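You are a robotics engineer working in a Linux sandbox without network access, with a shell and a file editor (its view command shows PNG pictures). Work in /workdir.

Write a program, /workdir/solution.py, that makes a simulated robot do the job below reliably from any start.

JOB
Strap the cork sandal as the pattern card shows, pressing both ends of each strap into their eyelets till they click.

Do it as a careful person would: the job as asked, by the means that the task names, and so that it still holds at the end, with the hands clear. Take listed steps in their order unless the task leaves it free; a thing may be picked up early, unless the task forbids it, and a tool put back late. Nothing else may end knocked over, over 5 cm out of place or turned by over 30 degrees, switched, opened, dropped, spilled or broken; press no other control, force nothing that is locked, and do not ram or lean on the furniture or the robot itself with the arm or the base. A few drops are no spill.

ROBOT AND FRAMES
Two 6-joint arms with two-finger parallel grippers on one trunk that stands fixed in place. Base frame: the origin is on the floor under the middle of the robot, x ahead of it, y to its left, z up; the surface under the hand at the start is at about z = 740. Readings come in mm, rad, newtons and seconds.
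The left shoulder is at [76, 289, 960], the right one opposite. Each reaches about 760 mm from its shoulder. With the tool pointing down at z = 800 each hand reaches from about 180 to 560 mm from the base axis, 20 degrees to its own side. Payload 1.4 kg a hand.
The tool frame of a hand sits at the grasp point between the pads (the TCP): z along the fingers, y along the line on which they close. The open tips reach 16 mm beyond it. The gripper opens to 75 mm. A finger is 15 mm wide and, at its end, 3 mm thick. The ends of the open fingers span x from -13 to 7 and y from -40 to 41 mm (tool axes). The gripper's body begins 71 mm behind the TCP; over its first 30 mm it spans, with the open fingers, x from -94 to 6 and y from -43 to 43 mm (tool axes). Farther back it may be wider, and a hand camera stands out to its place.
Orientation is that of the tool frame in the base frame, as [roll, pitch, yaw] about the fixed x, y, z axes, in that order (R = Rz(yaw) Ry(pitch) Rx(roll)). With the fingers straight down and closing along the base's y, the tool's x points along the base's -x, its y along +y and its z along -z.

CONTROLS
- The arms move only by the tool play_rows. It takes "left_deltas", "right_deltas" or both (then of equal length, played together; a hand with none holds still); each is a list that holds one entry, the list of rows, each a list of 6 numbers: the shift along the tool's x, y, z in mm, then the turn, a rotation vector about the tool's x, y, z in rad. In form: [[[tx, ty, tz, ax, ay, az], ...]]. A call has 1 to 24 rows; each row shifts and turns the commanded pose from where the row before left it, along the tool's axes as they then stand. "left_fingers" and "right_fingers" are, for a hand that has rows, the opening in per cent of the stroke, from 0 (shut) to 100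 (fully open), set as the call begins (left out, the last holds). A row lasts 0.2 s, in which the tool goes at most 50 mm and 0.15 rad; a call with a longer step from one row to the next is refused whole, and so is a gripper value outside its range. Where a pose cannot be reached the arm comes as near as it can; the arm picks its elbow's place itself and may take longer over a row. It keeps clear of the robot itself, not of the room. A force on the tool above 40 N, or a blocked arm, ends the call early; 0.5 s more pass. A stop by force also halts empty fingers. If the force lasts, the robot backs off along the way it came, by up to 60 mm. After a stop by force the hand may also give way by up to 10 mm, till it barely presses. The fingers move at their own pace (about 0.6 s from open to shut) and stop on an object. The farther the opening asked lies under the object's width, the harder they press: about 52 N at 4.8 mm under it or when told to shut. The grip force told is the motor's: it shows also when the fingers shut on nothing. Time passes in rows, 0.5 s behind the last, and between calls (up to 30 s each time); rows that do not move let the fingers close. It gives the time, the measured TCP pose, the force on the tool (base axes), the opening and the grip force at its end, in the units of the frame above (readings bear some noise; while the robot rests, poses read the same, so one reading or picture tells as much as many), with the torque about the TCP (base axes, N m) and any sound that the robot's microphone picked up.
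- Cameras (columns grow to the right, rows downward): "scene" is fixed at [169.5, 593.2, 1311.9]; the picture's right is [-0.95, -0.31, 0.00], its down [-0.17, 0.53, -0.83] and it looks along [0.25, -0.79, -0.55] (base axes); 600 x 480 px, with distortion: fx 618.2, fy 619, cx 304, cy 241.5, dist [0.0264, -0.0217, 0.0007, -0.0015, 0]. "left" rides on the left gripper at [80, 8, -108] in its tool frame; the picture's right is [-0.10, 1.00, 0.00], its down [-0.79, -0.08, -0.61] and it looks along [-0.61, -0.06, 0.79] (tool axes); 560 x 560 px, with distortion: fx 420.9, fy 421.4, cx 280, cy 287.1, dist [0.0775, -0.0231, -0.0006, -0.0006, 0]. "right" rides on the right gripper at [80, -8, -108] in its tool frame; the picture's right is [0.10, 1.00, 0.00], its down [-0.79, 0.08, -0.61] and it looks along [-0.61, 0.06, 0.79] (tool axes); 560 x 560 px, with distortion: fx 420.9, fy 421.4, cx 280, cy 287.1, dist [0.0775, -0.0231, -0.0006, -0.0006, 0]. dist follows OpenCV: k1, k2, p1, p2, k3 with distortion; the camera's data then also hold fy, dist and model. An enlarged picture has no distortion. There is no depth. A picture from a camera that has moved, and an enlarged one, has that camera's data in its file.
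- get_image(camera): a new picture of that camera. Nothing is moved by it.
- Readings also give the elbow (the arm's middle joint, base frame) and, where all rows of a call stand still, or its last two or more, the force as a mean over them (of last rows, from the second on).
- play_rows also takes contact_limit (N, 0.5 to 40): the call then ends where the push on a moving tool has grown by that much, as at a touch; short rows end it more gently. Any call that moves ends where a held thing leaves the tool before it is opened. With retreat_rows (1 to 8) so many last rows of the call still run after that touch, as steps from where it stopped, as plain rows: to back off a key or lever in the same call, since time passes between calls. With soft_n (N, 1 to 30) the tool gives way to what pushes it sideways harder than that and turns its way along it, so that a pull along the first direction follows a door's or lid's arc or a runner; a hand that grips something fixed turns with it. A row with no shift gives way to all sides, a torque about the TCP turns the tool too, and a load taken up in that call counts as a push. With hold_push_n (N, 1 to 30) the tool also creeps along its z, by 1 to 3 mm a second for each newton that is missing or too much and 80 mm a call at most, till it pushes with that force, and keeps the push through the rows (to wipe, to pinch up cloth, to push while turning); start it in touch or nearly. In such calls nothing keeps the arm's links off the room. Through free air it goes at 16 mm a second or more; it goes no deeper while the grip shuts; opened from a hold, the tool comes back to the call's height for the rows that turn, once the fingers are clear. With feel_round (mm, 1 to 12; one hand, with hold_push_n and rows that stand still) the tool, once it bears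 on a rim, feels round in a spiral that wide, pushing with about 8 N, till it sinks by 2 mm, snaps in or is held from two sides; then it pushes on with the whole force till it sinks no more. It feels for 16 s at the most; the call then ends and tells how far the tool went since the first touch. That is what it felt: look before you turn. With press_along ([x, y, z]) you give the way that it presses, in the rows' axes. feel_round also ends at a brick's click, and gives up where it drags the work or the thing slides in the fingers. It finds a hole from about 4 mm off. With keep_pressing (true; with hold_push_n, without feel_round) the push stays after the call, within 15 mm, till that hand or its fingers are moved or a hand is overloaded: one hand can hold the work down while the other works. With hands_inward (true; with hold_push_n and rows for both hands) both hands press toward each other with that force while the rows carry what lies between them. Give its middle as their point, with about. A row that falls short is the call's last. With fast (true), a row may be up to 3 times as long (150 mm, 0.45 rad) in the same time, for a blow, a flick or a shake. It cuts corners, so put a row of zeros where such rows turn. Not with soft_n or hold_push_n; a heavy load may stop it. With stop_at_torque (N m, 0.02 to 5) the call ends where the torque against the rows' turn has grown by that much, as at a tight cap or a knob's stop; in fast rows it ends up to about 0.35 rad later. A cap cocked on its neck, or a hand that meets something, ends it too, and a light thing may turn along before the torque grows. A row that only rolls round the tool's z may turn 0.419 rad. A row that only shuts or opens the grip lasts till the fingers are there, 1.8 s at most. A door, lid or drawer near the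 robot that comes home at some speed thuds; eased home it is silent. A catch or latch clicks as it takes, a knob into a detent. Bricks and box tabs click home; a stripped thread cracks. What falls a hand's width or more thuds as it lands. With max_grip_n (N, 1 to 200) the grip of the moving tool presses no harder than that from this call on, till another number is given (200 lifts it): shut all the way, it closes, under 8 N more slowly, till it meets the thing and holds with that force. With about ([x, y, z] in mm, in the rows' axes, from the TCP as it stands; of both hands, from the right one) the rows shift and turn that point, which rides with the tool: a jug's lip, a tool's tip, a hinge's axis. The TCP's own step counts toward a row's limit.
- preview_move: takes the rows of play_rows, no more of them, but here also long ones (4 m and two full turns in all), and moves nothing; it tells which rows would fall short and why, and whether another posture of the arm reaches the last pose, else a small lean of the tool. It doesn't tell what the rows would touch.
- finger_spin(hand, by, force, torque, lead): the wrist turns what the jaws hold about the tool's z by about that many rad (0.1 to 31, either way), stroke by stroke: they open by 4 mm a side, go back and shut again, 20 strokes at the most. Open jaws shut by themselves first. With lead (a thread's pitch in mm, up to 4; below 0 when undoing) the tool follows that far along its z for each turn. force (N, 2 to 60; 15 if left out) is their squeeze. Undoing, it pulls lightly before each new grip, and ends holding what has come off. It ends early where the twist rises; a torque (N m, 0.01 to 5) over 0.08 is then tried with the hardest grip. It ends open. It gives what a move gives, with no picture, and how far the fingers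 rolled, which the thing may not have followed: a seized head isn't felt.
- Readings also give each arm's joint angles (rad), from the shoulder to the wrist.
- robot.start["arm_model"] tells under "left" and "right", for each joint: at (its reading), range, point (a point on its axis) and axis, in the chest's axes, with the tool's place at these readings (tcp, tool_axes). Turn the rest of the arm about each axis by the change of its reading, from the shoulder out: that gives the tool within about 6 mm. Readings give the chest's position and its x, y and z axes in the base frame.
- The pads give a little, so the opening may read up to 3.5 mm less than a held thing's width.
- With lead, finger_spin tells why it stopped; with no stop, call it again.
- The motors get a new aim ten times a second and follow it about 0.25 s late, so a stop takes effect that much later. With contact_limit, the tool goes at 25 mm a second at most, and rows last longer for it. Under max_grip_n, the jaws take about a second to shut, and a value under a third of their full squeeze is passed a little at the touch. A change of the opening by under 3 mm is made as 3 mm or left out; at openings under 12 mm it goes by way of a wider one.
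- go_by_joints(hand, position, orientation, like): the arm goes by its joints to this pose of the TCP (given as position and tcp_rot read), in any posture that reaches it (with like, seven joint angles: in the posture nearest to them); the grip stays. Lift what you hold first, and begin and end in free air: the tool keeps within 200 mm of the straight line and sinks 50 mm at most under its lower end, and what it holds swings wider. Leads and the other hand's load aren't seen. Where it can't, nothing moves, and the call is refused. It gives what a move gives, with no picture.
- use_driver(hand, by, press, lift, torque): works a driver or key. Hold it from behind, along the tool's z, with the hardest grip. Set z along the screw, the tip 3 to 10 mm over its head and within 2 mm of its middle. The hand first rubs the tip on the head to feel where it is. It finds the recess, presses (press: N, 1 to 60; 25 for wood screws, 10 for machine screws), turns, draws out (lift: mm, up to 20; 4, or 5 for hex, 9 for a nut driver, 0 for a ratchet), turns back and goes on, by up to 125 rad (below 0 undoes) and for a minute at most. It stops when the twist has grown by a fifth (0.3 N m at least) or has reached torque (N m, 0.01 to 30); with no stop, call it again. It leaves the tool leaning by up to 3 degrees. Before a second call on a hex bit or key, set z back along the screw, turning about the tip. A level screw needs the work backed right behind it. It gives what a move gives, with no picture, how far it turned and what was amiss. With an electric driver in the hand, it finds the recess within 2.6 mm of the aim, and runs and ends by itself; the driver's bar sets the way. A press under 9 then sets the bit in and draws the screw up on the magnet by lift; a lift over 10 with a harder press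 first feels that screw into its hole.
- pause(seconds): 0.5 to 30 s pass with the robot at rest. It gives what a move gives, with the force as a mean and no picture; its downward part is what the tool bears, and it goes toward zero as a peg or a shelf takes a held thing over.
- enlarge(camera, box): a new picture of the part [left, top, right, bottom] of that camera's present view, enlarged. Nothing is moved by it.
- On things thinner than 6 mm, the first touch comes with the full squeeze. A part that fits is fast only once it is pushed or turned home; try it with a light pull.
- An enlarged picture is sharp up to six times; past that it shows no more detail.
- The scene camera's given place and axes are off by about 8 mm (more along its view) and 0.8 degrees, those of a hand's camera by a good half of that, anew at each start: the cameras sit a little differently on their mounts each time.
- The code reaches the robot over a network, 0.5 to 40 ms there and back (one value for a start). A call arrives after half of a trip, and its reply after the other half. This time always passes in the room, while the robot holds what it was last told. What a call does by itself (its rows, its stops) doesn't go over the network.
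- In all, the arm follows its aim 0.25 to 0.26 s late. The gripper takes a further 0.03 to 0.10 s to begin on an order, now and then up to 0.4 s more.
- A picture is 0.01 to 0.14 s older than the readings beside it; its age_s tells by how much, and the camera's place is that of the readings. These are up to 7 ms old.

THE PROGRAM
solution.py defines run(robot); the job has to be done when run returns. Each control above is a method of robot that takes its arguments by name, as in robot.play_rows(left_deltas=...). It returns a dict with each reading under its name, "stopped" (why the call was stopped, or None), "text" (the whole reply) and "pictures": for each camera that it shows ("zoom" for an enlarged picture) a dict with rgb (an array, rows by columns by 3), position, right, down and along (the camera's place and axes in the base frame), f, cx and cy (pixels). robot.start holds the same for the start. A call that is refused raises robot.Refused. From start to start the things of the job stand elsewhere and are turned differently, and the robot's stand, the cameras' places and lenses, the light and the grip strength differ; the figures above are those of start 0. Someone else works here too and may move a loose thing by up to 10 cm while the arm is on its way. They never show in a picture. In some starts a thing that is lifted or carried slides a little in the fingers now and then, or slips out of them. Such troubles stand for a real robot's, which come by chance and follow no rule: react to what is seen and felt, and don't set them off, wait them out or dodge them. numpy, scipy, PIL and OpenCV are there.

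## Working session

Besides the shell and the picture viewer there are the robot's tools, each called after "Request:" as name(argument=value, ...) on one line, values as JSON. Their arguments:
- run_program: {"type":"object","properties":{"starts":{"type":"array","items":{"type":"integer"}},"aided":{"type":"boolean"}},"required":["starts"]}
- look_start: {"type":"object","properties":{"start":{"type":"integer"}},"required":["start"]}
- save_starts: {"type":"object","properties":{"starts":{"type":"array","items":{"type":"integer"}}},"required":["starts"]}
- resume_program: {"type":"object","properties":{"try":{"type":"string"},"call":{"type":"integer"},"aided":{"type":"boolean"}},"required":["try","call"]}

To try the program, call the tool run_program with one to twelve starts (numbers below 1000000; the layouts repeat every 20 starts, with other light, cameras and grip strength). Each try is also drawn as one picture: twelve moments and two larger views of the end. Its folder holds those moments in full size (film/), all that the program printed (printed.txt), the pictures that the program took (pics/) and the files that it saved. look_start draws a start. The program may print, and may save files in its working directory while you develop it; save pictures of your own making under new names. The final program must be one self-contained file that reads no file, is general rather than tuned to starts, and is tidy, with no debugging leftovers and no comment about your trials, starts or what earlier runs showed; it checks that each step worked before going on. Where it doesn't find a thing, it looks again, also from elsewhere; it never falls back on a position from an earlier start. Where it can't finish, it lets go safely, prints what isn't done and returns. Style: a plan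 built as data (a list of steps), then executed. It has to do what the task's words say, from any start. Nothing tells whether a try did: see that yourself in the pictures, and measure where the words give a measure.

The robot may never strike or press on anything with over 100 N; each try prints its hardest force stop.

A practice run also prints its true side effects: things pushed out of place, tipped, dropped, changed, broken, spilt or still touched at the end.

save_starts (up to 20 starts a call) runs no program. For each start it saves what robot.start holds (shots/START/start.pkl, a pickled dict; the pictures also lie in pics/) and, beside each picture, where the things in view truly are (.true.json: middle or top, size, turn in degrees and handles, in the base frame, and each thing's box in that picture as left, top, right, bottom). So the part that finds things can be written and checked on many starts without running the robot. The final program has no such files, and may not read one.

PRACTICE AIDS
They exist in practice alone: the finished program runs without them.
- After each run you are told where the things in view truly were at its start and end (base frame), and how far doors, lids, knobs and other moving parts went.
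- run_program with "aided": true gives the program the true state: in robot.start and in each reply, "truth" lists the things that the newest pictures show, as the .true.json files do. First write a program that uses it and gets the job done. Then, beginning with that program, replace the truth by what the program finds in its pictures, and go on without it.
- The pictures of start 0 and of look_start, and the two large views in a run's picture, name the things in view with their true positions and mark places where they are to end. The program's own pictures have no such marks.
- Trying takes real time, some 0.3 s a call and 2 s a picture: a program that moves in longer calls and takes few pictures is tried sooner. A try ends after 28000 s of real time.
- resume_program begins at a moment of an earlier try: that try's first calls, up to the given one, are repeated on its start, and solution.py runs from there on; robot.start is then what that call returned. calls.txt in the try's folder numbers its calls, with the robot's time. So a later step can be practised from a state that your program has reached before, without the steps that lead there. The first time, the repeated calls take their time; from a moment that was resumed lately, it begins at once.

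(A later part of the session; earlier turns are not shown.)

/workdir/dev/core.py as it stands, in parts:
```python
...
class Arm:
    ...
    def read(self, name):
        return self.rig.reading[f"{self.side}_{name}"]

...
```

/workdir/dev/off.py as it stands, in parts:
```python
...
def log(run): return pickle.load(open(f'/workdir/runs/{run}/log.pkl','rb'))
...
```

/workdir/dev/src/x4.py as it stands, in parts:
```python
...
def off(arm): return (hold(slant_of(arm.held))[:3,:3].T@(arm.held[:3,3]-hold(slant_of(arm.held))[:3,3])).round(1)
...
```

View /workdir/view/m.png

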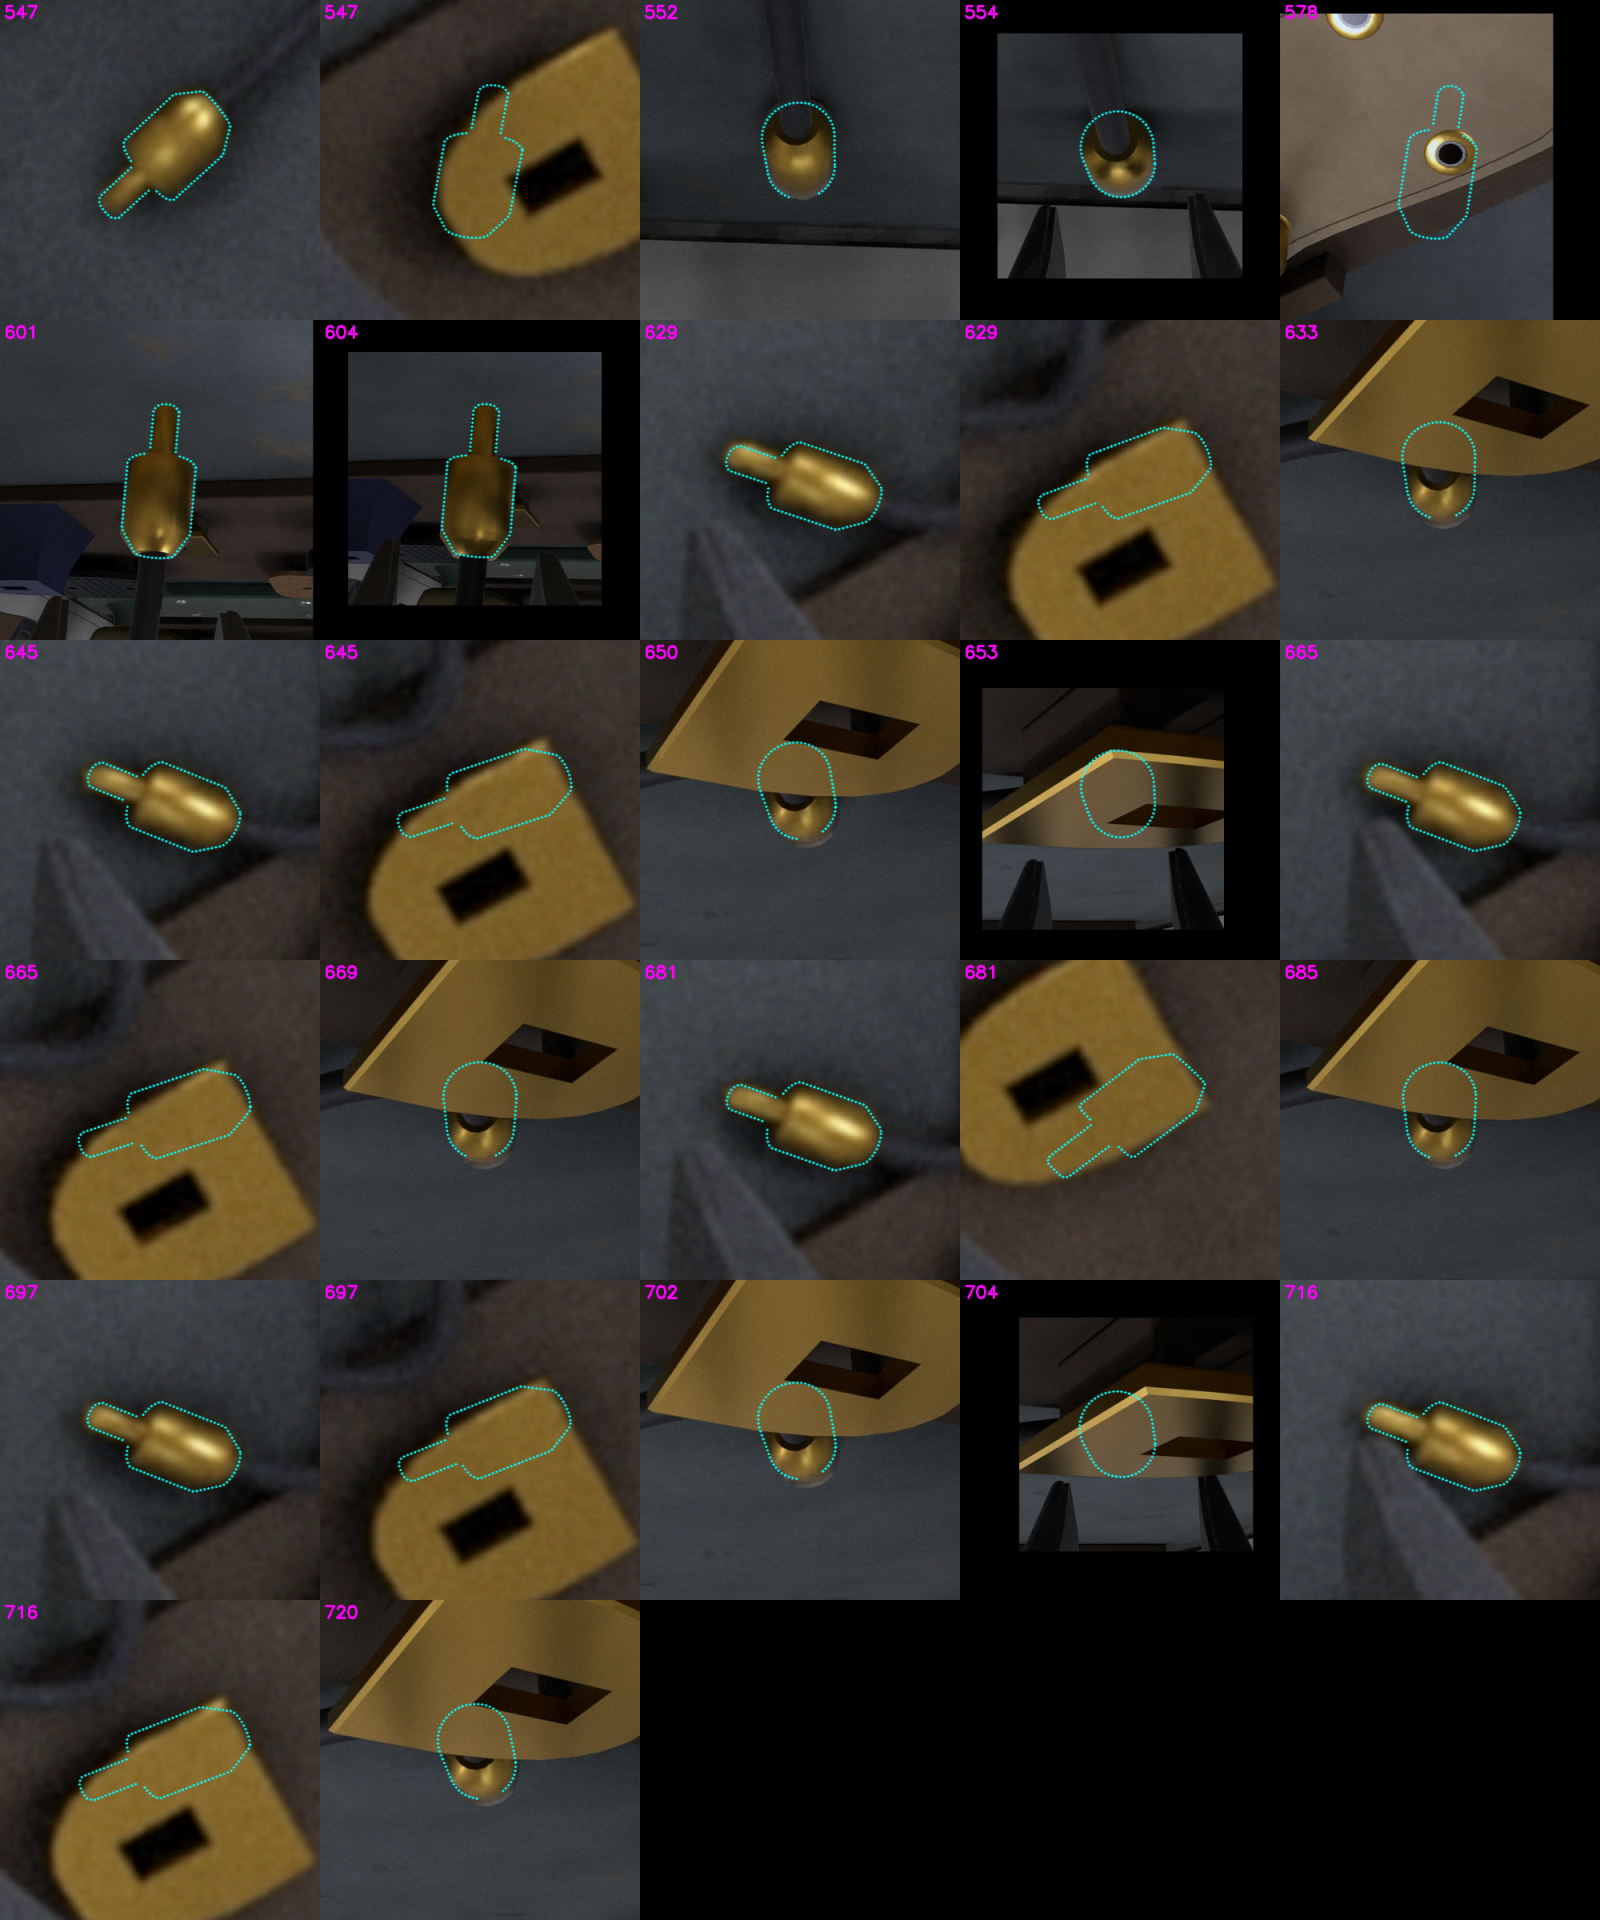

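```bash
cd /workdir && sed -n '/pick up the green/,/pick up the black/p' runs/033_start50/trace.txt | cut -c1-170; python3 - <<'E'
exec(open('/workdir/dev/off.py').read())
L=log('033_start50'); last=None
for i,(n,k,o) in enumerate(L[:640]):
    T=[(np.array(t['centre'])-[335,-69,772]).astype(int).tolist()+[t.get('tilt')] for t in o.get('truth') or [] if t['name']=='black strap end']
    B=[t['centre'] for t in o.get('truth') or [] if t['name']=='heel tip']
    if i>556 and T and T!=last: print(i,n,T,B,o.get('left_position'),o.get('right_position'),o.get('right_grip_width')); last=T
E
```

```text
428 pick up the green strap [('right', 10.6, 45, [1.7, 0.0, -1.9])] t 450.4 59
452 take the green strap's other end [('left', 10.6, -44, [-0.2, 0.0, -0.8]), ('right', 10.6, 45, [1.7, 0.0, -1.9])] t 481.6 70
  458 3R pred [  7.  -19.2  10. ] tip [  8.  -20.8  10.8] [-0.  0.] [ 0. 36.] [4 1] ([6.8, -20.3, 11.0], 0)
  463 3R pred [-0.2 -0.8  2. ] tip [ 0.  -1.6  2. ] [ 0. -0.] [ 0. 30.] [3 2] ([-0.2, -0.3, 2.0], 0)
  467 3R pred [-0.  -1.   2.4] tip [ 0.3 -1.5  2.1] [-0. -0.] [ 0. 31.] [3 2] ([-0.2, -0.3, 2.0], 0)
  481 press 3R 15 True 13 [-0.   0.7 -1.2] [ 0.7 -0.3 -9.1]
  500 press 3R 20 True 14 [ 0.   0.1 -9.1] [  0.3  -0.9 -10. ]
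504 press the green strap's first end in [('left', 10.6, -44, [-0.2, 0.0, -0.8])] t 544.0 73
  514 3L pred [-0.1  0.4 11.5] tip [-1.9  4.1 10.7] [-0.  0.] [31. 37.] [2 1] ([-2.2, 5.0, 11.0], 0)
  521 3L pred [-0.1  1.3  2.9] tip [-0.4  1.1  2.7] [0. 1.] [33. 32.] [2 1] ([-1.2, 2.0, 3.0], 0)
  537 press 3L 15 True 15 [ 0.7  0.  -1.9] [  0.7   1.8 -10.8]
543 press the green strap's other end in [] t 589.4 75
558 pick up the black strap [('left', 10.2, 45, [0.9, 0.0, -0.3])] t 607.2 76
557 play_rows [[100, 92, -26, 90]] [] [425.4, 27.6, 750.9] [284.3, -335.6, 967.4] 74.9
558 play_rows [[100, 93, 120, 90]] [] [427.6, 30.7, 898.0] [284.3, -335.6, 967.4] 74.9
559 preview_move [[100, 93, 121, 90]] [] None None None
560 play_rows [[-24, 137, 174, 61]] [[246.0, 214.0, 762.0]] [311.0, 70.5, 961.4] [284.3, -335.6, 967.4] 74.9
562 play_rows [[-32, 124, 178, 16]] [[246.0, 214.0, 762.0]] [311.0, 65.4, 968.2] [284.3, -335.6, 967.4] 74.9
564 play_rows [[-31, 54, 181, 1]] [] [314.9, -1.4, 969.4] [284.3, -335.6, 967.4] 74.9
568 get_image [[-81, -19, 70, 8], [-31, 54, 181, 1]] [[246.0, 214.0, 762.0]] None None None
574 play_rows [[-81, -19, 70, 8], [-31, 53, 181, 1]] [[246.0, 214.0, 762.0]] [315.1, -1.5, 969.4] [198.2, -220.7, 977.0] 21.8
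576 play_rows [[-57, 115, 50, 24], [-31, 53, 181, 1]] [[246.0, 214.0, 762.0]] [315.1, -1.5, 969.4] [250.2, -96.4, 896.5] 21.8
577 play_rows [[-55, 107, 47, 18], [-31, 53, 181, 1]] [[246.0, 214.0, 762.0]] [315.2, -1.5, 969.4] [254.6, -94.6, 897.3] 21.8
578 enlarge [[-56, 104, 46, 17], [-31, 53, 181, 1]] [[246.0, 214.0, 762.0]] None None None
579 play_rows [[-59, 71, 40, 1], [-31, 53, 181, 1]] [[246.0, 214.0, 762.0]] [315.2, -1.6, 969.4] [255.5, -94.8, 897.4] 21.8
580 play_rows [[-73, 17, 46, 7], [-31, 53, 181, 1]] [[246.0, 214.0, 762.0]] [315.2, -1.6, 969.4] [248.4, -102.7, 946.5] 21.8
581 preview_move [[-73, 18, 46, 7], [-31, 53, 181, 1]] [[246.0, 214.0, 762.0]] None None None
582 play_rows [[-72, 30, 45, 2], [-31, 53, 181, 1]] [] [315.2, -1.6, 969.4] [280.2, -336.1, 967.8] 21.8
584 play_rows [[-64, 95, 9, 7], [-24, 133, 172, 59]] [[246.0, 214.0, 762.0]] [311.4, 66.6, 960.6] [280.0, -336.3, 967.7] 21.8
585 preview_move [[-63, 97, 9, 7], [-24, 133, 172, 59]] [[246.0, 214.0, 762.0]] None None None
586 play_rows [[-67, 109, 34, 2], [-30, 126, 177, 16]] [[246.0, 214.0, 762.0]] [312.2, 66.9, 967.4] [280.2, -336.1, 967.7] 21.8
587 preview_move [[-68, 108, 34, 2], [-30, 126, 177, 16]] [[246.0, 214.0, 762.0]] None None None
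588 play_rows [[-79, -16, 53, 20], [-33, 52, 179, 1]] [] [313.0, -2.8, 967.2] [280.2, -336.1, 967.7] 21.8
589 play_rows [[-76, 19, 43, 6], [-33, 52, 178, 1]] [] [313.2, -3.1, 966.6] [279.8, -335.6, 967.7] 74.9
590 preview_move [[-75, 26, 42, 3], [-33, 52, 178, 1]] [] None None None
591 play_rows [[-75, 27, 42, 3], [-33, 52, 178, 1]] [[246.0, 214.0, 762.0]] [313.1, -3.1, 966.6] [198.8, -155.7, 942.2] 74.9
598 play_rows [[-75, 28, 42, 3], [-33, 52, 178, 1]] [[246.0, 214.0, 762.0]] [313.0, -3.1, 966.7] [247.3, -187.3, 942.5] 22.4
605 play_rows [[-72, 34, 39, 4], [-33, 52, 178, 1]] [[246.0, 214.0, 762.0]] [313.0, -3.1, 966.8] [262.3, -47.3, 828.9] 22.4
606 play_rows [[-71, 41, 39, 1], [-33, 52, 178, 1]] [[246.0, 214.0, 762.0]] [313.0, -3.1, 966.8] [260.5, -46.7, 828.1] 22.4
607 play_rows [[-70, 44, 39, 2], [-33, 52, 178, 1]] [[246.0, 214.0, 762.0]] [313.0, -3.1, 966.8] [260.8, -45.7, 825.6] 22.4
608 play_rows [[-69, 46, 40, 2], [-33, 52, 178, 1]] [[246.0, 214.0, 762.0]] [313.0, -3.1, 966.8] [261.6, -45.7, 825.9] 0.0
609 play_rows [[-70, 46, 40, 2], [-33, 52, 178, 1]] [[246.0, 214.0, 762.0]] [313.0, -2.9, 966.7] [261.7, -45.7, 825.9] 0.0
611 play_rows [[-41, 150, 21, 10], [1, 232, 144, 1]] [[246.0, 214.0, 762.0]] [345.3, 174.4, 933.8] [263.8, -41.7, 828.6] 0.0
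612 play_rows [[-34, 149, -26, 82], [-4, 229, -4, 1]] [[246.0, 214.0, 762.0]] [339.4, 172.6, 786.1] [263.7, -42.0, 828.4] 0.0
613 play_rows [[-29, 108, -26, 77], [-3, 229, -3, 1]] [[246.0, 214.0, 762.0]] [340.8, 172.9, 786.4] [263.7, -42.0, 828.3] 0.0
614 play_rows [[-30, 91, -26, 90], [0, 221, 1, 53]] [[247.0, 215.0, 762.0]] [341.2, 173.1, 785.7] [263.6, -42.1, 828.2] 0.0
615 play_rows [[-29, 92, -26, 90], [16, 238, -26, 82]] [[250.0, 218.0, 762.0]] [354.7, 207.3, 816.8] [263.6, -42.2, 828.1] 0.0
```

```bash
cd /workdir && cp -r dev/src dev/src_bak4 && cp solution.py dev/sol_033.py && wc -l dev/src/* && cat dev/b.sh && cat dev/src/a_head.py dev/src/b_view.py
```

```text
  196 dev/src/a_head.py
  150 dev/src/b_view.py
  238 dev/src/c_see.py
  240 dev/src/d_rig.py
   36 dev/src/dbg.py
  216 dev/src/e_cal.py
  260 dev/src/f_take.py
  254 dev/src/g_press.py
   77 dev/src/h_run.py
   17 dev/src/x1.py
   22 dev/src/x2.py
   20 dev/src/x3.py
   32 dev/src/x4.py
 1758 total
#!/bin/bash
cd /workdir/dev/src; cat [a-h]_*.py > ../core.py; if [ $# -gt 0 ]; then cat ../core.py dbg.py "$@" > ../../solution.py; else cp ../core.py ../../solution.py; fi; python3 -m py_compile ../../solution.py; wc -l ../../solution.py
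"""Straps a cork sandal as its pattern card shows.

Each hand first learns from pictures of the sole where its camera and fingertips truly are. Then, strap
by strap, one hand picks an end off the table and turns it pin down, the other takes the end that now
hangs free, and each presses its pin into an eyelet until it snaps.

Lengths are in mm and angles, where not said otherwise, in degrees. Poses are 4 x 4 matrices in the sole's
frame: origin in the middle of its top face, x to the toe, y to the left, z up.
"""
import collections
import itertools

import cv2
import numpy as np
from scipy.interpolate import CubicSpline
from scipy.ndimage import gaussian_filter1d, map_coordinates
from scipy.optimize import least_squares
from scipy.spatial.transform import Rotation

# The pattern card: each strap's colour and eyelets (row 1 is at the toe). A strap is first sought on the side named first.
PATTERN = [("red", "2R", "1L"), ("white", "2L", "1R"), ("green", "3R", "3L"), ("black", "4L", "4R")]
COLOUR = {name: colour for colour, *names in PATTERN for name in names}
PARTNER = {a: b for _, *names in PATTERN for a, b in (names, names[::-1])}

# The straps: length from end to end, and how far the free end hangs below one that is held pin down.
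STRAP_LENGTH = {"red": 158, "white": 176, "green": 196, "black": 221}
STRAP_DROP = {"red": 30, "white": 56, "green": 77, "black": 103}

# The sole: its eyelets, and the y of its two edges at stations that lie closer towards heel and toe.
EYELETS = {name: np.array([x, y, 0.0]) for name, (x, y) in {
    "1L": (73.8, 34.1), "1R": (73.8, -30.8), "2L": (29.5, 31.1), "2R": (29.5, -34.1),
    "3L": (-14.8, 16.0), "3R": (-14.8, -25.7), "4L": (-68.9, 19.9), "4R": (-68.9, -22.1)}.items()}
SOLE_LENGTH = 246.0
SOLE_EDGES = [
    [8.6, 13.1, 20.1, 25.5, 29.2, 31.1, 30.6, 29.1, 27.2, 26.3, 31.4,
     38.4, 43.9, 45.3, 44.8, 42.0, 37.0, 31.1, 24.5, 17.0, 12.8],
    [-9.6, -14.7, -22.0, -27.4, -31.1, -33.0, -32.6, -33.0, -34.9, -36.0, -39.5,
     -43.2, -45.2, -44.0, -41.5, -37.1, -30.7, -23.8, -16.4, -8.9, -3.2]]
CORK = np.array([1.15, 1.0, 0.8])    # its colour in neutral light
RING_TOP = 0.5           # the height of an eyelet's ring
HOLE, LINER, RING = 2.8, 3.7, 6.5    # the radii of its dark hole, its pale liner and its brass
TABLE = -32.0            # the table's height below the sole's top
TABLE_IN_BASE = 740.0    # and above the floor
JIG = np.array([[[-138, -59, -99], [138, 59, -23]], [[-14, -57, -99], [62, 57, -9]], [[-14, -46, -99], [134, 46, 0]],
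                [[-134, -39, -99], [0, 39, 0]]])    # boxes round its board, its side blocks and the sole's two halves

# A strap's brass end, with the origin in its middle and z to the pin's tip: (z, radius) of its two parts.
PIN = [(13, 1.6), (12.3, 2.25), (3, 2.25)]
BARREL = [(3, 5.6), (2.6, 6), (-9, 6), (-13, 3.5)]
PIN_TIP = np.array([0, 0, 13.0])
HOME = 3.0               # the height of an end's middle once it has snapped in

UP = np.array([0.0, 0.0, 1.0])


class Trouble(Exception):
    """A step did not work."""


# ---------------------------------------------------------------------------------------------- geometry

def unit(v):
    return v / np.linalg.norm(v, axis=-1, keepdims=True)


def turn(vector):
    return cv2.Rodrigues(np.array(vector, float))[0]


def rotvec(matrix):
    return Rotation.from_matrix(matrix).as_rotvec()


def pose(rotation=np.eye(3), position=(0, 0, 0)):
    matrix = np.eye(4)
    matrix[:3, :3], matrix[:3, 3] = rotation, position
    return matrix


def inverse(frame):
    return pose(frame[:3, :3].T, -frame[:3, :3].T @ frame[:3, 3])


def apply(frame, points):
    return np.asarray(points, float) @ frame[:3, :3].T + frame[:3, 3]


def shifted(frame, shift):
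    return pose(position=shift) @ frame


def twist(x):
    """The pose for a shift x[:3] and a turn x[3:6] (rad)."""
    return pose(turn(x[3:6]), x[:3])


def difference(a, b):
    """Shift and turn (rad) from pose a to pose b, in a's axes."""
    step = inverse(a) @ b
    return np.r_[step[:3, 3], rotvec(step[:3, :3])]


def angle_about(axis, a, b):
    """The turn (rad) about an axis that brings direction a to direction b."""
    return np.arctan2(axis @ np.cross(a, b), a @ b - (a @ axis) * (b @ axis))


def level(heading):
    return np.array([np.cos(np.radians(heading)), np.sin(np.radians(heading)), 0.0])


def heading_of(v):
    return np.degrees(np.arctan2(v[1], v[0]))


def facing(heading, tilt, roll=0.0):
    """Tool axes with the camera opposite to the heading; a tilt below 0 points the fingers towards it."""
    heading, tilt, roll = np.radians([heading, tilt, roll])
    return turn(heading * UP) @ np.diag([-1.0, 1, -1]) @ turn([0, tilt, 0]) @ turn([roll, 0, 0])


def pointing(axis, position):
    """A pose whose z is the given direction and whose y is level."""
    axis = unit(axis)
    side = level(heading_of(axis) + 90)
    return pose(np.c_[np.cross(side, axis), side, axis], position)


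def degrees_between(a, b):
    return np.degrees(np.arccos(np.clip(unit(a) @ unit(b), -1, 1)))


def placing(rotation, tool_point, target):
    """The tool pose with these axes that brings a point of the tool to the target."""
    return pose(rotation, target - rotation @ np.asarray(tool_point, float))


class Chain:
    """Kinematics of an arm as its motors read it: a turntable, three pitch joints, a yaw and a roll joint."""

    def __init__(self, start, side):
        model = start["arm_model"][side]
        chest = pose(np.array(start["chest axes"], float).T, start["chest position"])
        used = [i for i, (low, high) in enumerate(model["range"]) if high > low]
        self.rest = np.array(model["at"])[used]
        self.limits = np.array(model["range"])[used]
        self.points = apply(chest, np.array(model["point"])[used])
        self.axes = unit(np.array(model["axis"])[used] @ chest[:3, :3].T)
        self.tool = chest @ pose(Rotation.from_matrix(np.array(model["tool_axes"]).T).as_matrix(), model["tcp"])
        self.wrist = self.points[5] + self.axes[5] * ((self.points[4] - self.points[5]) @ self.axes[5])

    def forward(self, q):
        """The tool's pose in the base frame, and a point on and the direction of each joint's axis."""
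        frame, points, axes = np.eye(4), [], []
        for point, axis, angle in zip(self.points, self.axes, q - self.rest):
            points.append(apply(frame, point))
            axes.append(frame[:3, :3] @ axis)
            rotation = turn(axis * angle)
            frame = frame @ pose(rotation, point - rotation @ point)
        return frame @ self.tool, np.array(points), np.array(axes)

    def jacobian(self, q):
        """Tool shift (m) and turn (rad) for each joint's turn (rad)."""
        tool, points, axes = self.forward(q)
        return np.vstack([np.cross(axes, tool[:3, 3] - points).T / 1000, axes.T])

    def solve(self, target):
        """The joint angles for a tool pose, or None if the arm is too short for it."""
        (foot, shoulder, elbow, forearm, _, _), (upright, pitch, _, _, yaw, roll) = self.points, self.axes
        motion = target @ inverse(self.tool)
        wrist = apply(motion, self.wrist)
        swing = angle_about(upright, self.wrist - foot, wrist - foot)
        back = turn(-swing * upright)
        wrist, rotation = foot + back @ (wrist - foot), back @ motion[:3, :3]
        aim = rotation @ roll
        sense = np.sign(np.cross(yaw, roll) @ pitch)
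        veer = sense * (np.arcsin(np.clip(aim @ pitch, -1, 1)) - np.arcsin(roll @ pitch))
        dip = angle_about(pitch, turn(veer * yaw) @ roll, aim)
        spin = rotvec((turn(dip * pitch) @ turn(veer * yaw)).T @ rotation) @ roll
        span = wrist - turn(dip * pitch) @ (self.wrist - forearm) - shoulder
        upper, lower = elbow - shoulder, forearm - elbow
        cosine = (span @ span - upper @ upper - lower @ lower) / (2 * np.linalg.norm(upper) * np.linalg.norm(lower))
        if abs(cosine) > 1:
            return None
        bend = np.arccos(cosine) - angle_about(pitch, upper, lower)
        lift = angle_about(pitch, upper + turn(bend * pitch) @ lower, span)
        q = self.rest + [swing, lift, bend, dip - lift - bend, veer, spin]
        middle = self.limits.mean(axis=1)
        return (q - middle + np.pi) % (2 * np.pi) - np.pi + middle

    def margin(self, q):
        """How far (rad) a posture keeps from the joint limits and from a stretched elbow."""
        if q is None:
            return -1.0
        stretched = self.rest[2] - angle_about(self.axes[1], *np.diff(self.points[1:4], axis=0))
        return min((q - self.limits[:, 0]).min(), (self.limits[:, 1] - q).min(), (q[2] - stretched) / 3)


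# ------------------------------------------------------------------------------------------------ vision

class View:
    """A picture and the pose of its camera (axes: right, down, along)."""

    def __init__(self, picture, frame, gains=1.0):
        self.rgb = np.float32(picture["rgb"] * gains)
        self.frame = frame
        self.focal = np.array([picture["f"], picture.get("fy", picture["f"])])
        self.centre = np.array([picture["cx"], picture["cy"]])
        self.dist = picture.get("dist", np.zeros(5))

    def project(self, points, frame=None):
        local = apply(inverse(self.frame if frame is None else frame), points)
        x, y = np.moveaxis(local[..., :2] / np.maximum(local[..., 2:], 1.0), -1, 0)
        k1, k2, p1, p2, k3 = self.dist
        r = np.minimum(x * x + y * y, 1.5)
        gain = 1 + r * (k1 + r * (k2 + r * k3))
        return self.centre + self.focal * np.stack([x * gain + 2 * p1 * x * y + p2 * (r + 2 * x * x),
                                                    y * gain + 2 * p2 * x * y + p1 * (r + 2 * y * y)], axis=-1)

    def rays(self, pixels):
        """The directions in which pixels look."""
        lens = np.array([[self.focal[0], 0, self.centre[0]], [0, self.focal[1], self.centre[1]], [0, 0, 1]])
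        flat = cv2.undistortPoints(np.array(pixels, float).reshape(-1, 1, 2), lens, np.array(self.dist, float))[:, 0]
        return unit(np.c_[flat, np.ones(len(flat))]) @ self.frame[:3, :3].T

    def scale(self, point):
        """Pixels per mm at a point."""
        return self.focal[0] / apply(inverse(self.frame), point)[..., 2]

    def apart(self, points, others):
        """By how many mm the line of sight to each point misses the nearest of some others."""
        eye = self.frame[:3, 3]
        rays, others = unit(points - eye)[..., None, :], np.reshape(others, (-1, 3)) - eye
        return np.linalg.norm(np.cross(rays, others), axis=-1).min(axis=-1, initial=np.inf)

    def shows(self, points, border=2):
        pixels = self.project(points)
        return ((pixels > border) & (pixels < np.array(self.rgb.shape[1::-1]) - 1 - border)).all(axis=-1)

    def plan(self, xs, ys, z):
        """The picture laid on a level plane (rows go with x, columns with y), and where it has data."""
        points = np.stack(np.broadcast_arrays(xs[:, None], ys[None, :], z), axis=-1)
        pixels = self.project(points).astype(np.float32)
        return cv2.remap(self.rgb, pixels, None, cv2.INTER_LINEAR), self.shows(points)


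def sample(image, pixels):
    return map_coordinates(image, [pixels[..., 1], pixels[..., 0]], order=1, cval=np.nan)


def colours(view, points):
    """The colours at those points that a view shows."""
    pixels = np.rint(view.project(points[view.shows(points)])).astype(int)
    return view.rgb[pixels[:, 1], pixels[:, 0]]


def sole_outline(count=150):
    """Evenly spaced points round the sole's top face, and their outward normals."""
    stations, fine = np.linspace(0, np.pi, len(SOLE_EDGES[0])), np.linspace(0, np.pi, 200)
    left, right = (np.c_[-SOLE_LENGTH / 2 * np.cos(fine), CubicSpline(stations, edge)(fine), 0 * fine]
                   for edge in SOLE_EDGES)
    loop = np.vstack([left, right[::-1], left[:1]])
    run = np.r_[0, np.cumsum(np.linalg.norm(np.diff(loop, axis=0), axis=1))]
    points = np.stack([np.interp(np.linspace(0, run[-1], count, endpoint=False), run, c) for c in loop.T], axis=1)
    return points, unit(np.cross(UP, np.roll(points, -1, axis=0) - np.roll(points, 1, axis=0)))


OUTLINE, OUTWARD = sole_outline()


def cork(rgb):
    """A channel in which the cork stands out from jig, table and fingers."""
    return rgb[..., 0] - 0.5 * rgb[..., 2]


def search_sole(view, reach, turns):
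    """Finds the outline within reach of the origin, a little stretched if need be; gives the camera's pose."""
    step, half = 2.0, 72
    span = np.arange(-half - int(reach / step), half + int(reach / step) + 1) * step
    image, known = view.plan(span, span, 0.0)
    image = cv2.GaussianBlur(cork(image), (0, 0), 1.0)
    slope = np.stack(np.gradient(image), axis=-1)
    slope *= (cv2.erode(known.astype(np.uint8), np.ones((7, 7))) / (np.linalg.norm(slope, axis=-1) + 4))[..., None]
    best = (-np.inf, None)
    for angle, long, wide in itertools.product(turns, (0.88, 0.94, 1, 1.06, 1.12), (0.92, 1, 1.08)):
        shape = turn(np.radians(angle) * UP) @ np.diag([long, wide, 1])
        points = OUTLINE @ shape.T
        stencil = np.zeros((2 * half + 1, 2 * half + 1, 2), np.float32)
        stencil[tuple(np.rint(points[:, :2] / step).astype(int).T + half)] = -(OUTWARD @ shape.T)[:, :2]
        _, score, _, (column, row) = cv2.minMaxLoc(cv2.matchTemplate(slope.astype(np.float32), stencil, cv2.TM_CCORR))
        if score > best[0]:
            best = (score, points + [span[row + half], span[column + half], 0], angle)
    _, points, angle = best
    pixels = view.project(points)
    guess = inverse(pose(turn(np.radians(angle) * UP), points.mean(axis=0) - OUTLINE.mean(axis=0))) @ view.frame

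    def misfit(x):
        return np.r_[(view.project(OUTLINE, twist(x) @ guess) - pixels).ravel(), x[:3] / 3, x[3:] * 100]

    return twist(least_squares(misfit, np.zeros(6)).x) @ guess


def slopes(image, pixels, normals, offsets):
    """How fast an image's value grows (per pixel) along lines through the pixels."""
    profiles = sample(image, pixels[:, None] + normals[:, None] * offsets[:, None])
    return gaussian_filter1d(profiles, 2, axis=1, order=1, mode="nearest") / (offsets[1] - offsets[0])


def strongest(responses, offsets):
    """Where along each line the response peaks, and how high; 0 where it has no peak or leaves the picture."""
    whole, responses = np.isfinite(responses).all(axis=1), np.nan_to_num(responses)
    peak = np.clip(responses.argmax(axis=1), 1, len(offsets) - 2)
    before, top, after = (responses[np.arange(len(peak)), peak + k] for k in (-1, 0, 1))
    between = np.clip((after - before) / (2 * (2 * top - before - after) + 1e-9), -1, 1)
    return offsets[peak] + between * (offsets[1] - offsets[0]), top * whole * (top >= np.maximum(before, after))


def tempered(gaps, soft):
    """Residuals that count ever less once they are larger than soft."""
    return np.sign(gaps) * np.sqrt(np.log1p((gaps / soft) ** 2)) * soft


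def sole_edge(view, frame, reach, blur):
    """The points of the outline near which the sole's edge shows, and its normals and pixels there (all in pixels)."""
    pixels = view.project(OUTLINE, frame)
    normals = unit(np.roll(pixels, -1, axis=0) - np.roll(pixels, 1, axis=0)) @ [[0, 1], [-1, 0]]
    normals *= np.sign(np.sum(normals * (view.project(OUTLINE + OUTWARD, frame) - pixels), axis=1))[:, None]
    image, offsets = cv2.GaussianBlur(cork(view.rgb), (0, 0), blur), np.arange(-reach, reach + 0.01, 0.4 * blur)
    place, strength = strongest(-slopes(image, pixels, normals, offsets), offsets)
    seen = strength * blur > 2.4
    return OUTLINE[seen], normals[seen], (pixels + normals * place[:, None])[seen]


def fit_sole(view, frame):
    """Fits the camera's pose to the sole's edge. Gives it and the share of the edge that fits."""
    for reach in (10, 6, 4, 3):
        points, normals, edge = sole_edge(view, frame, reach, 0.6)
        if len(points) < 30:
            return frame, 0.0

        def misfit(x):
            return np.sum((view.project(points, frame @ twist(x)) - edge) * normals, axis=1)

        fit = least_squares(misfit, np.zeros(6), loss="cauchy", f_scale=reach / 7, x_scale=[1] * 3 + [0.005] * 3)
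        frame = frame @ twist(fit.x)
    return frame, np.sum(np.abs(fit.fun) < 0.7) / len(OUTLINE)
```

```bash
cd /workdir && cat dev/src/c_see.py
```

```text
def brass(rgb):
    """How yellow a colour is: about 0.55 on brass, 0.2 on cork and 0 on the table, the straps and the fingers."""
    return np.maximum(rgb[..., :2].min(axis=-1) - rgb[..., 2], 0) / (rgb[..., 1] + 10)


def find_fingertip(view, tip):
    """The pixel of a finger's inner tip corner, seen against the cork, or None."""
    scale, (column, row) = view.scale(tip), view.project(tip)
    smooth = cv2.GaussianBlur(view.rgb, (0, 0), 1.5)
    warmth = (smooth[..., 0] - smooth[..., 2]) / (smooth[..., 0] + smooth[..., 2] + 20)
    behind = np.median(warmth[:max(int(row - 6 * scale), 10)])
    finger = np.percentile(warmth[int(row + 6 * scale):], 5)
    grey = cv2.morphologyEx(np.uint8(warmth < 0.6 * behind + 0.4 * finger), cv2.MORPH_OPEN, np.ones((5, 5)))
    _, labels = cv2.connectedComponents(grey)
    if behind - finger < 0.05 or not labels[-1].any():
        return None
    mask = labels == np.bincount(labels[-1][labels[-1] > 0]).argmax()
    top = mask.any(axis=1).argmax()
    if abs(top - row) > 8 * scale:
        return None
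    near, far = (np.flatnonzero(mask[int(top + depth * scale)]) for depth in (1.0, 4.0))
    inner = near[0] if tip[1] > 0 else near[-1]
    if abs(inner - column) > 10 * scale or not 1.5 < len(near) / scale < 4.5 or len(far) / scale > 7.5:
        return None
    return np.array([inner, top], float)


def find_ring(view, place, reach):
    """Where an empty eyelet near a place seems to lie, or None: glare changes its colours, but not its circles."""
    if not view.shows(place):
        return None
    pitch, half, reach = 0.2, 36, reach / max(unit(view.frame[:3, 3] - place)[2], 0.35)
    span = np.arange(-half - int(reach / pitch), half + int(reach / pitch) + 1) * pitch
    image, known = view.plan(place[0] + span, place[1] + span, RING_TOP)
    image, known = cv2.GaussianBlur(image, (0, 0), 1.2), cv2.erode(np.uint8(known), np.ones((7, 7)))
    offsets, match = np.moveaxis(np.mgrid[-half:half + 1, -half:half + 1], 0, -1) * pitch, 0
    for values, radius in (np.log(image[..., 2] + 20) / 2, HOLE), (brass(image), LINER), (-brass(image), RING):
        slope = np.stack(np.gradient(values), axis=-1)
        slope *= (known / (np.linalg.norm(slope, axis=-1) + 0.01))[..., None]
        circle = np.abs(np.linalg.norm(offsets, axis=-1, keepdims=True) - radius) < 0.15
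        match += cv2.matchTemplate(np.float32(slope), np.float32(offsets / radius * circle / circle.sum()), cv2.TM_CCORR)
    _, score, _, (column, row) = cv2.minMaxLoc(match / 3)
    return place + [span[row + half], span[column + half], RING_TOP] if score > 0.43 else None


def leeway(shift, swing, depth):
    """A matrix that makes a camera's twist of six errors of size 1: shifts, and swings (rad) about a point ahead."""
    matrix = np.diag(np.repeat([shift, swing], 3))
    matrix[:3, 3:] = swing * np.cross(np.eye(3), [0, 0, depth])
    return matrix


def register(view, names, reach, doubt, hides=None):
    """Corrects a view's pose by the empty eyelets and the sole's edge in it; doubt is how far it may be off (mm, rad).

    Gives the number of eyelets and the share of the edge that fit, and the leeway that is left.
    """
    def gaps(x):
        frame = given @ twist(loose @ x)
        return ((view.project(places, frame) - pixels) / max(0.12 * scale, 0.25),
                np.sum((view.project(points, frame) - edge) * normals, axis=1) / scale)

    def misfit(x):
        rings, edges = gaps(x)
        return np.r_[tempered(rings.ravel(), 2 * reach), tempered(edges, reach / 4) / 0.9, x]

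    given, x, shown = view.frame, np.zeros(6), view.shows(OUTLINE)
    scale = abs(np.median(view.scale(OUTLINE[shown] if shown.any() else OUTLINE)))
    loose = leeway(*doubt, view.focal[0] / scale)
    for reach in (reach, 2):
        found = [(EYELETS[name], find_ring(view, EYELETS[name], reach)) for name in names]
        found = [(place + RING_TOP * UP, seen) for place, seen in found
                 if seen is not None and not (hides and hides(view, seen))]
        places, seen = np.moveaxis(np.reshape(found, (-1, 2, 3)), 1, 0)
        pixels = view.project(seen)
        points, normals, edge = sole_edge(view, view.frame, reach * scale, max(0.2 * scale, 0.6))
        fit = least_squares(misfit, x)
        x = fit.x
        view.frame = given @ twist(loose @ x)
    rings, edges = gaps(x)
    return (np.sum(np.linalg.norm(rings, axis=1) < 4), np.sum(np.abs(edges) < 0.6) / len(OUTLINE),
            loose @ np.linalg.cholesky(np.linalg.inv(fit.jac.T @ fit.jac)))


def find_cap(view, place, reach):
    """Where the flat back of an upright end seems to lie in a view from above, or None.

    It shows as half a ring that is yellower than the cord within and, by less, than the cone around it.
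    """
    smooth = cv2.GaussianBlur(view.rgb, (0, 0), 0.15 * view.scale(place))
    yellow = np.log(np.maximum(smooth[..., :2].min(axis=-1) - smooth[..., 2], 0) + 10)
    steps = np.arange(-reach, reach, 0.12)
    middles = place + np.array(list(itertools.product(steps, steps, [0])))
    rim = np.array([level(heading_of(view.frame[:3, 1]) + angle) for angle in range(-90, 91, 12)])
    cord, cap, cone = (sample(yellow, view.project(middles[:, None] + radius * rim)) for radius in (1.5, 3.15, 3.85))
    inner, outer = (np.sort(np.nan_to_num(cap - other), axis=1)[:, 2:8].mean(axis=1) for other in (cord, cone))
    scores = inner / 2 + outer
    near = np.linalg.norm(middles - middles[scores.argmax()], axis=1) < 1
    return middles[near][(outer + inner / 20)[near].argmax()] if scores.max() > 0.5 else None


def brass_spots(view):
    """The middles of the brass patches in a picture."""
    mask = np.uint8(brass(cv2.GaussianBlur(view.rgb, (0, 0), 1.0)) > 0.42)
    _, _, stats, middles = cv2.connectedComponentsWithStats(cv2.morphologyEx(mask, cv2.MORPH_CLOSE, np.ones((3, 3))))
    return middles[(stats[:, cv2.CC_STAT_AREA] > 20) & (stats[:, cv2.CC_STAT_AREA] < 4000)]


def crossings(first, second):
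    """The places at which the rays to brass patches in two views meet."""
    spots = brass_spots(first), brass_spots(second)
    if min(len(part) for part in spots) == 0:
        return []
    places, a, b = [], first.frame[:3, 3], second.frame[:3, 3]
    for u, v in itertools.product(first.rays(spots[0]), second.rays(spots[1])):
        s, t = np.linalg.lstsq(np.c_[u, -v], b - a, rcond=None)[0]
        if min(s, t) > 60 and np.linalg.norm(a + s * u - b - t * v) < 7:
            places.append((a + s * u + b + t * v) / 2)
    return places


def brassiness(view, place):
    """How surely each pixel shows brass, blurred by half a mm at a place."""
    return np.clip(cv2.GaussianBlur(brass(view.rgb), (0, 0), 0.5 * view.scale(place)) * 2.5 - 0.6, 0, 1)


def cover(view, image, middles, axes):
    """For many poses of an end: how much more brass a view shows inside its outline than just outside."""
    inside = [(z, 0) for z in (-11, -7, -3, 1, 5, 7, 9, 11)] + [(z, r) for z in (-8, -3, 1.5) for r in (-4.3, 4.3)]
    outside = [(16, 0), (-16, 0)] + [(z, side * r) for side in (1, -1)
                                     for z, r in ((-14, 6), (-8, 8), (-3, 8), (2, 8), (5.5, 4.6), (9, 4.3), (12, 4.3))]
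    lengthwise, sideways = np.array(inside + outside).T[:, :, None]
    across = unit(np.cross(axes, middles - view.frame[:3, 3]))
    points = middles[:, None] + lengthwise * axes[:, None] + sideways * across[:, None]
    values = np.nan_to_num(sample(image, view.project(points)))
    return values[:, :len(inside)].mean(axis=1) - values[:, len(inside):].mean(axis=1)


def search_end(views, place, lying):
    """The pose near a place in which an end covers the brass in the views best, and the worst view's score."""
    images = [brassiness(view, place) for view in views]
    free = np.array([1, 1, 0 if lying else 1])
    random = np.random.default_rng(0)
    middles, axes = np.tile(place, (30, 1)), random.normal(size=(30, 3)) * free
    for shift, swing in ((3, 3), (2, 0.4), (1.2, 0.25), (0.7, 0.15), (0.4, 0.08)):
        middles = np.repeat(middles, 40, axis=0) + shift * random.normal(size=(1200, 3)) * free
        axes = unit(np.repeat(axes, 40, axis=0) + swing * random.normal(size=(1200, 3)) * free)
        scores = [cover(view, image, middles, axes) for view, image in zip(views, images)]
        best = np.argsort(-np.sum(scores, axis=0))[:30]
        middles, axes, score = middles[best], axes[best], np.min(scores, axis=0)[best[0]]
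    return pointing(axes[0], middles[0]), score


def misplacement(view, end, reach):
    """The shift across the line of sight that lays an end best on the brass in a view."""
    steps = np.arange(-reach, reach + 0.1, 0.5)
    shifts = np.array(list(itertools.product(steps, steps))) @ pointing(end[:3, 3] - view.frame[:3, 3], 0)[:3, :2].T
    scores = cover(view, brassiness(view, end[:3, 3]), end[:3, 3] + shifts, np.tile(end[:3, 2], (len(shifts), 1)))
    return shifts[scores.argmax()]


def strap_colour(views, end):
    """The colour of the cord that leaves an end."""
    def colour(lengths, radii):
        points = apply(end, [(r * np.cos(a), r * np.sin(a), z) for z in lengths for r in radii for a in (0, 2, 4)])
        return np.vstack([colours(view, points) for view in views] + [np.zeros(3)]).T + 5

    (red, green, _), metal = colour(range(-22, -15), [1.0]), colour(range(-8, 2), [2.0, 4.0])
    if np.percentile(red / green, 75) > 1.6:
        return "red"
    if np.percentile(green / red, 75) > 1.35:
        return "green"
    return "white" if np.median(green) > np.median(metal[1]) else "black"


END_PARTS = [np.array([(r * np.cos(a), r * np.sin(a), z) for z, r in part for a in np.arange(48) * np.pi / 24])
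             for part in (PIN, BARREL)]


def silhouette(view, end):
    """Points of an end (in its frame) along its outline in a view, and the outline's normals there."""
    hulls = [part[cv2.convexHull(np.float32(view.project(apply(end, part))), returnPoints=False)[:, 0]]
             for part in END_PARTS]
    scale, points, normals = view.scale(end[:3, 3]), [], []
    for hull, other in zip(hulls, hulls[::-1]):
        loop = np.vstack([hull, hull[:1]])
        run = np.r_[0, np.cumsum(np.linalg.norm(np.diff(view.project(apply(end, loop)), axis=0), axis=1))]
        spaced = np.stack([np.interp(np.arange(0, run[-1], 0.7 * scale), run, c) for c in loop.T], axis=1)
        pixels, border = view.project(apply(end, spaced)), np.float32(view.project(apply(end, other)))
        normal = unit(np.roll(pixels, -1, axis=0) - np.roll(pixels, 1, axis=0)) @ [[0, 1], [-1, 0]]
        normal *= np.sign(np.sum(normal * (pixels - pixels.mean(axis=0)), axis=1))[:, None]
        outer = np.array([cv2.pointPolygonTest(border, tuple(pixel), True) < -0.6 * scale for pixel in pixels])
        points.append(spaced[outer])
        normals.append(normal[outer])
    return np.vstack(points), np.vstack(normals)


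def fit_end(views, guess, leeways, prior, reaches, hides=None, swell=0.0):
    """Fits an end to its outline in the views, whose poses may give by their leeways.

    prior(end, frames): further residuals; hides(view, points): which points of the outline can't be seen;
    swell: by what share the end may seem too large or too small.
    Gives the end's pose, the views' poses and, for each view, the length of outline that fits.
    """
    def poses(x):
        parts = np.split(x[6:], len(views))
        return guess @ twist(np.r_[x[:5], 0]), [view.frame @ twist(loose @ part)
                                                for view, loose, part in zip(views, leeways, parts)]

    def gaps(x):
        (end, frames), size = poses(x), 1 + swell * x[5]
        return [np.sum((view.project(apply(end, size * points), frame) - edge) * normals, axis=1) / scale
                for view, frame, scale, (points, normals, edge) in zip(views, frames, scales, edges)]

    def misfit(x):
        return np.r_[tempered(np.concatenate(gaps(x)), reach / 4) / 0.3, x[5:], prior(*poses(x))]

    scales = [view.scale(guess[:3, 3]) for view in views]
    images = [[cv2.GaussianBlur(image, (0, 0), max(0.6, 0.1 * scale))
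               for image in (brass(view.rgb), np.log(view.rgb.mean(axis=-1) + 20))]
              for view, scale in zip(views, scales)]
    x = np.zeros(6 + sum(loose.shape[1] for loose in leeways))
    for reach in reaches:
        (end, frames), edges = poses(x), []
        for view, frame, image, scale in zip(views, frames, images, scales):
            points, normals = silhouette(view, end)
            pixels = view.project(apply(end, points), frame)
            offsets = np.arange(-1, 1.001, 0.1 / reach) * max(reach * scale, 2.5)
            yellow, bright = (slopes(channel, pixels, normals, offsets) for channel in image)
            place, strength = strongest(np.maximum(-yellow, 0) + 0.35 * np.abs(bright), offsets)
            seen = strength * max(0.6 * scale, 2.5) > 0.1
            if hides:
                seen &= ~hides(view, apply(end, points))
            edges.append((points[seen], normals[seen], (pixels + normals * place[:, None])[seen]))
        x = least_squares(misfit, x, x_scale=np.r_[1, 1, 1, 0.1, 0.1, np.ones(len(x) - 5)], ftol=1e-4).x
    return *poses(x), [0.7 * np.sum(np.abs(gap) < max(0.3, 0.7 / scale)) for gap, scale in zip(gaps(x), scales)]
```

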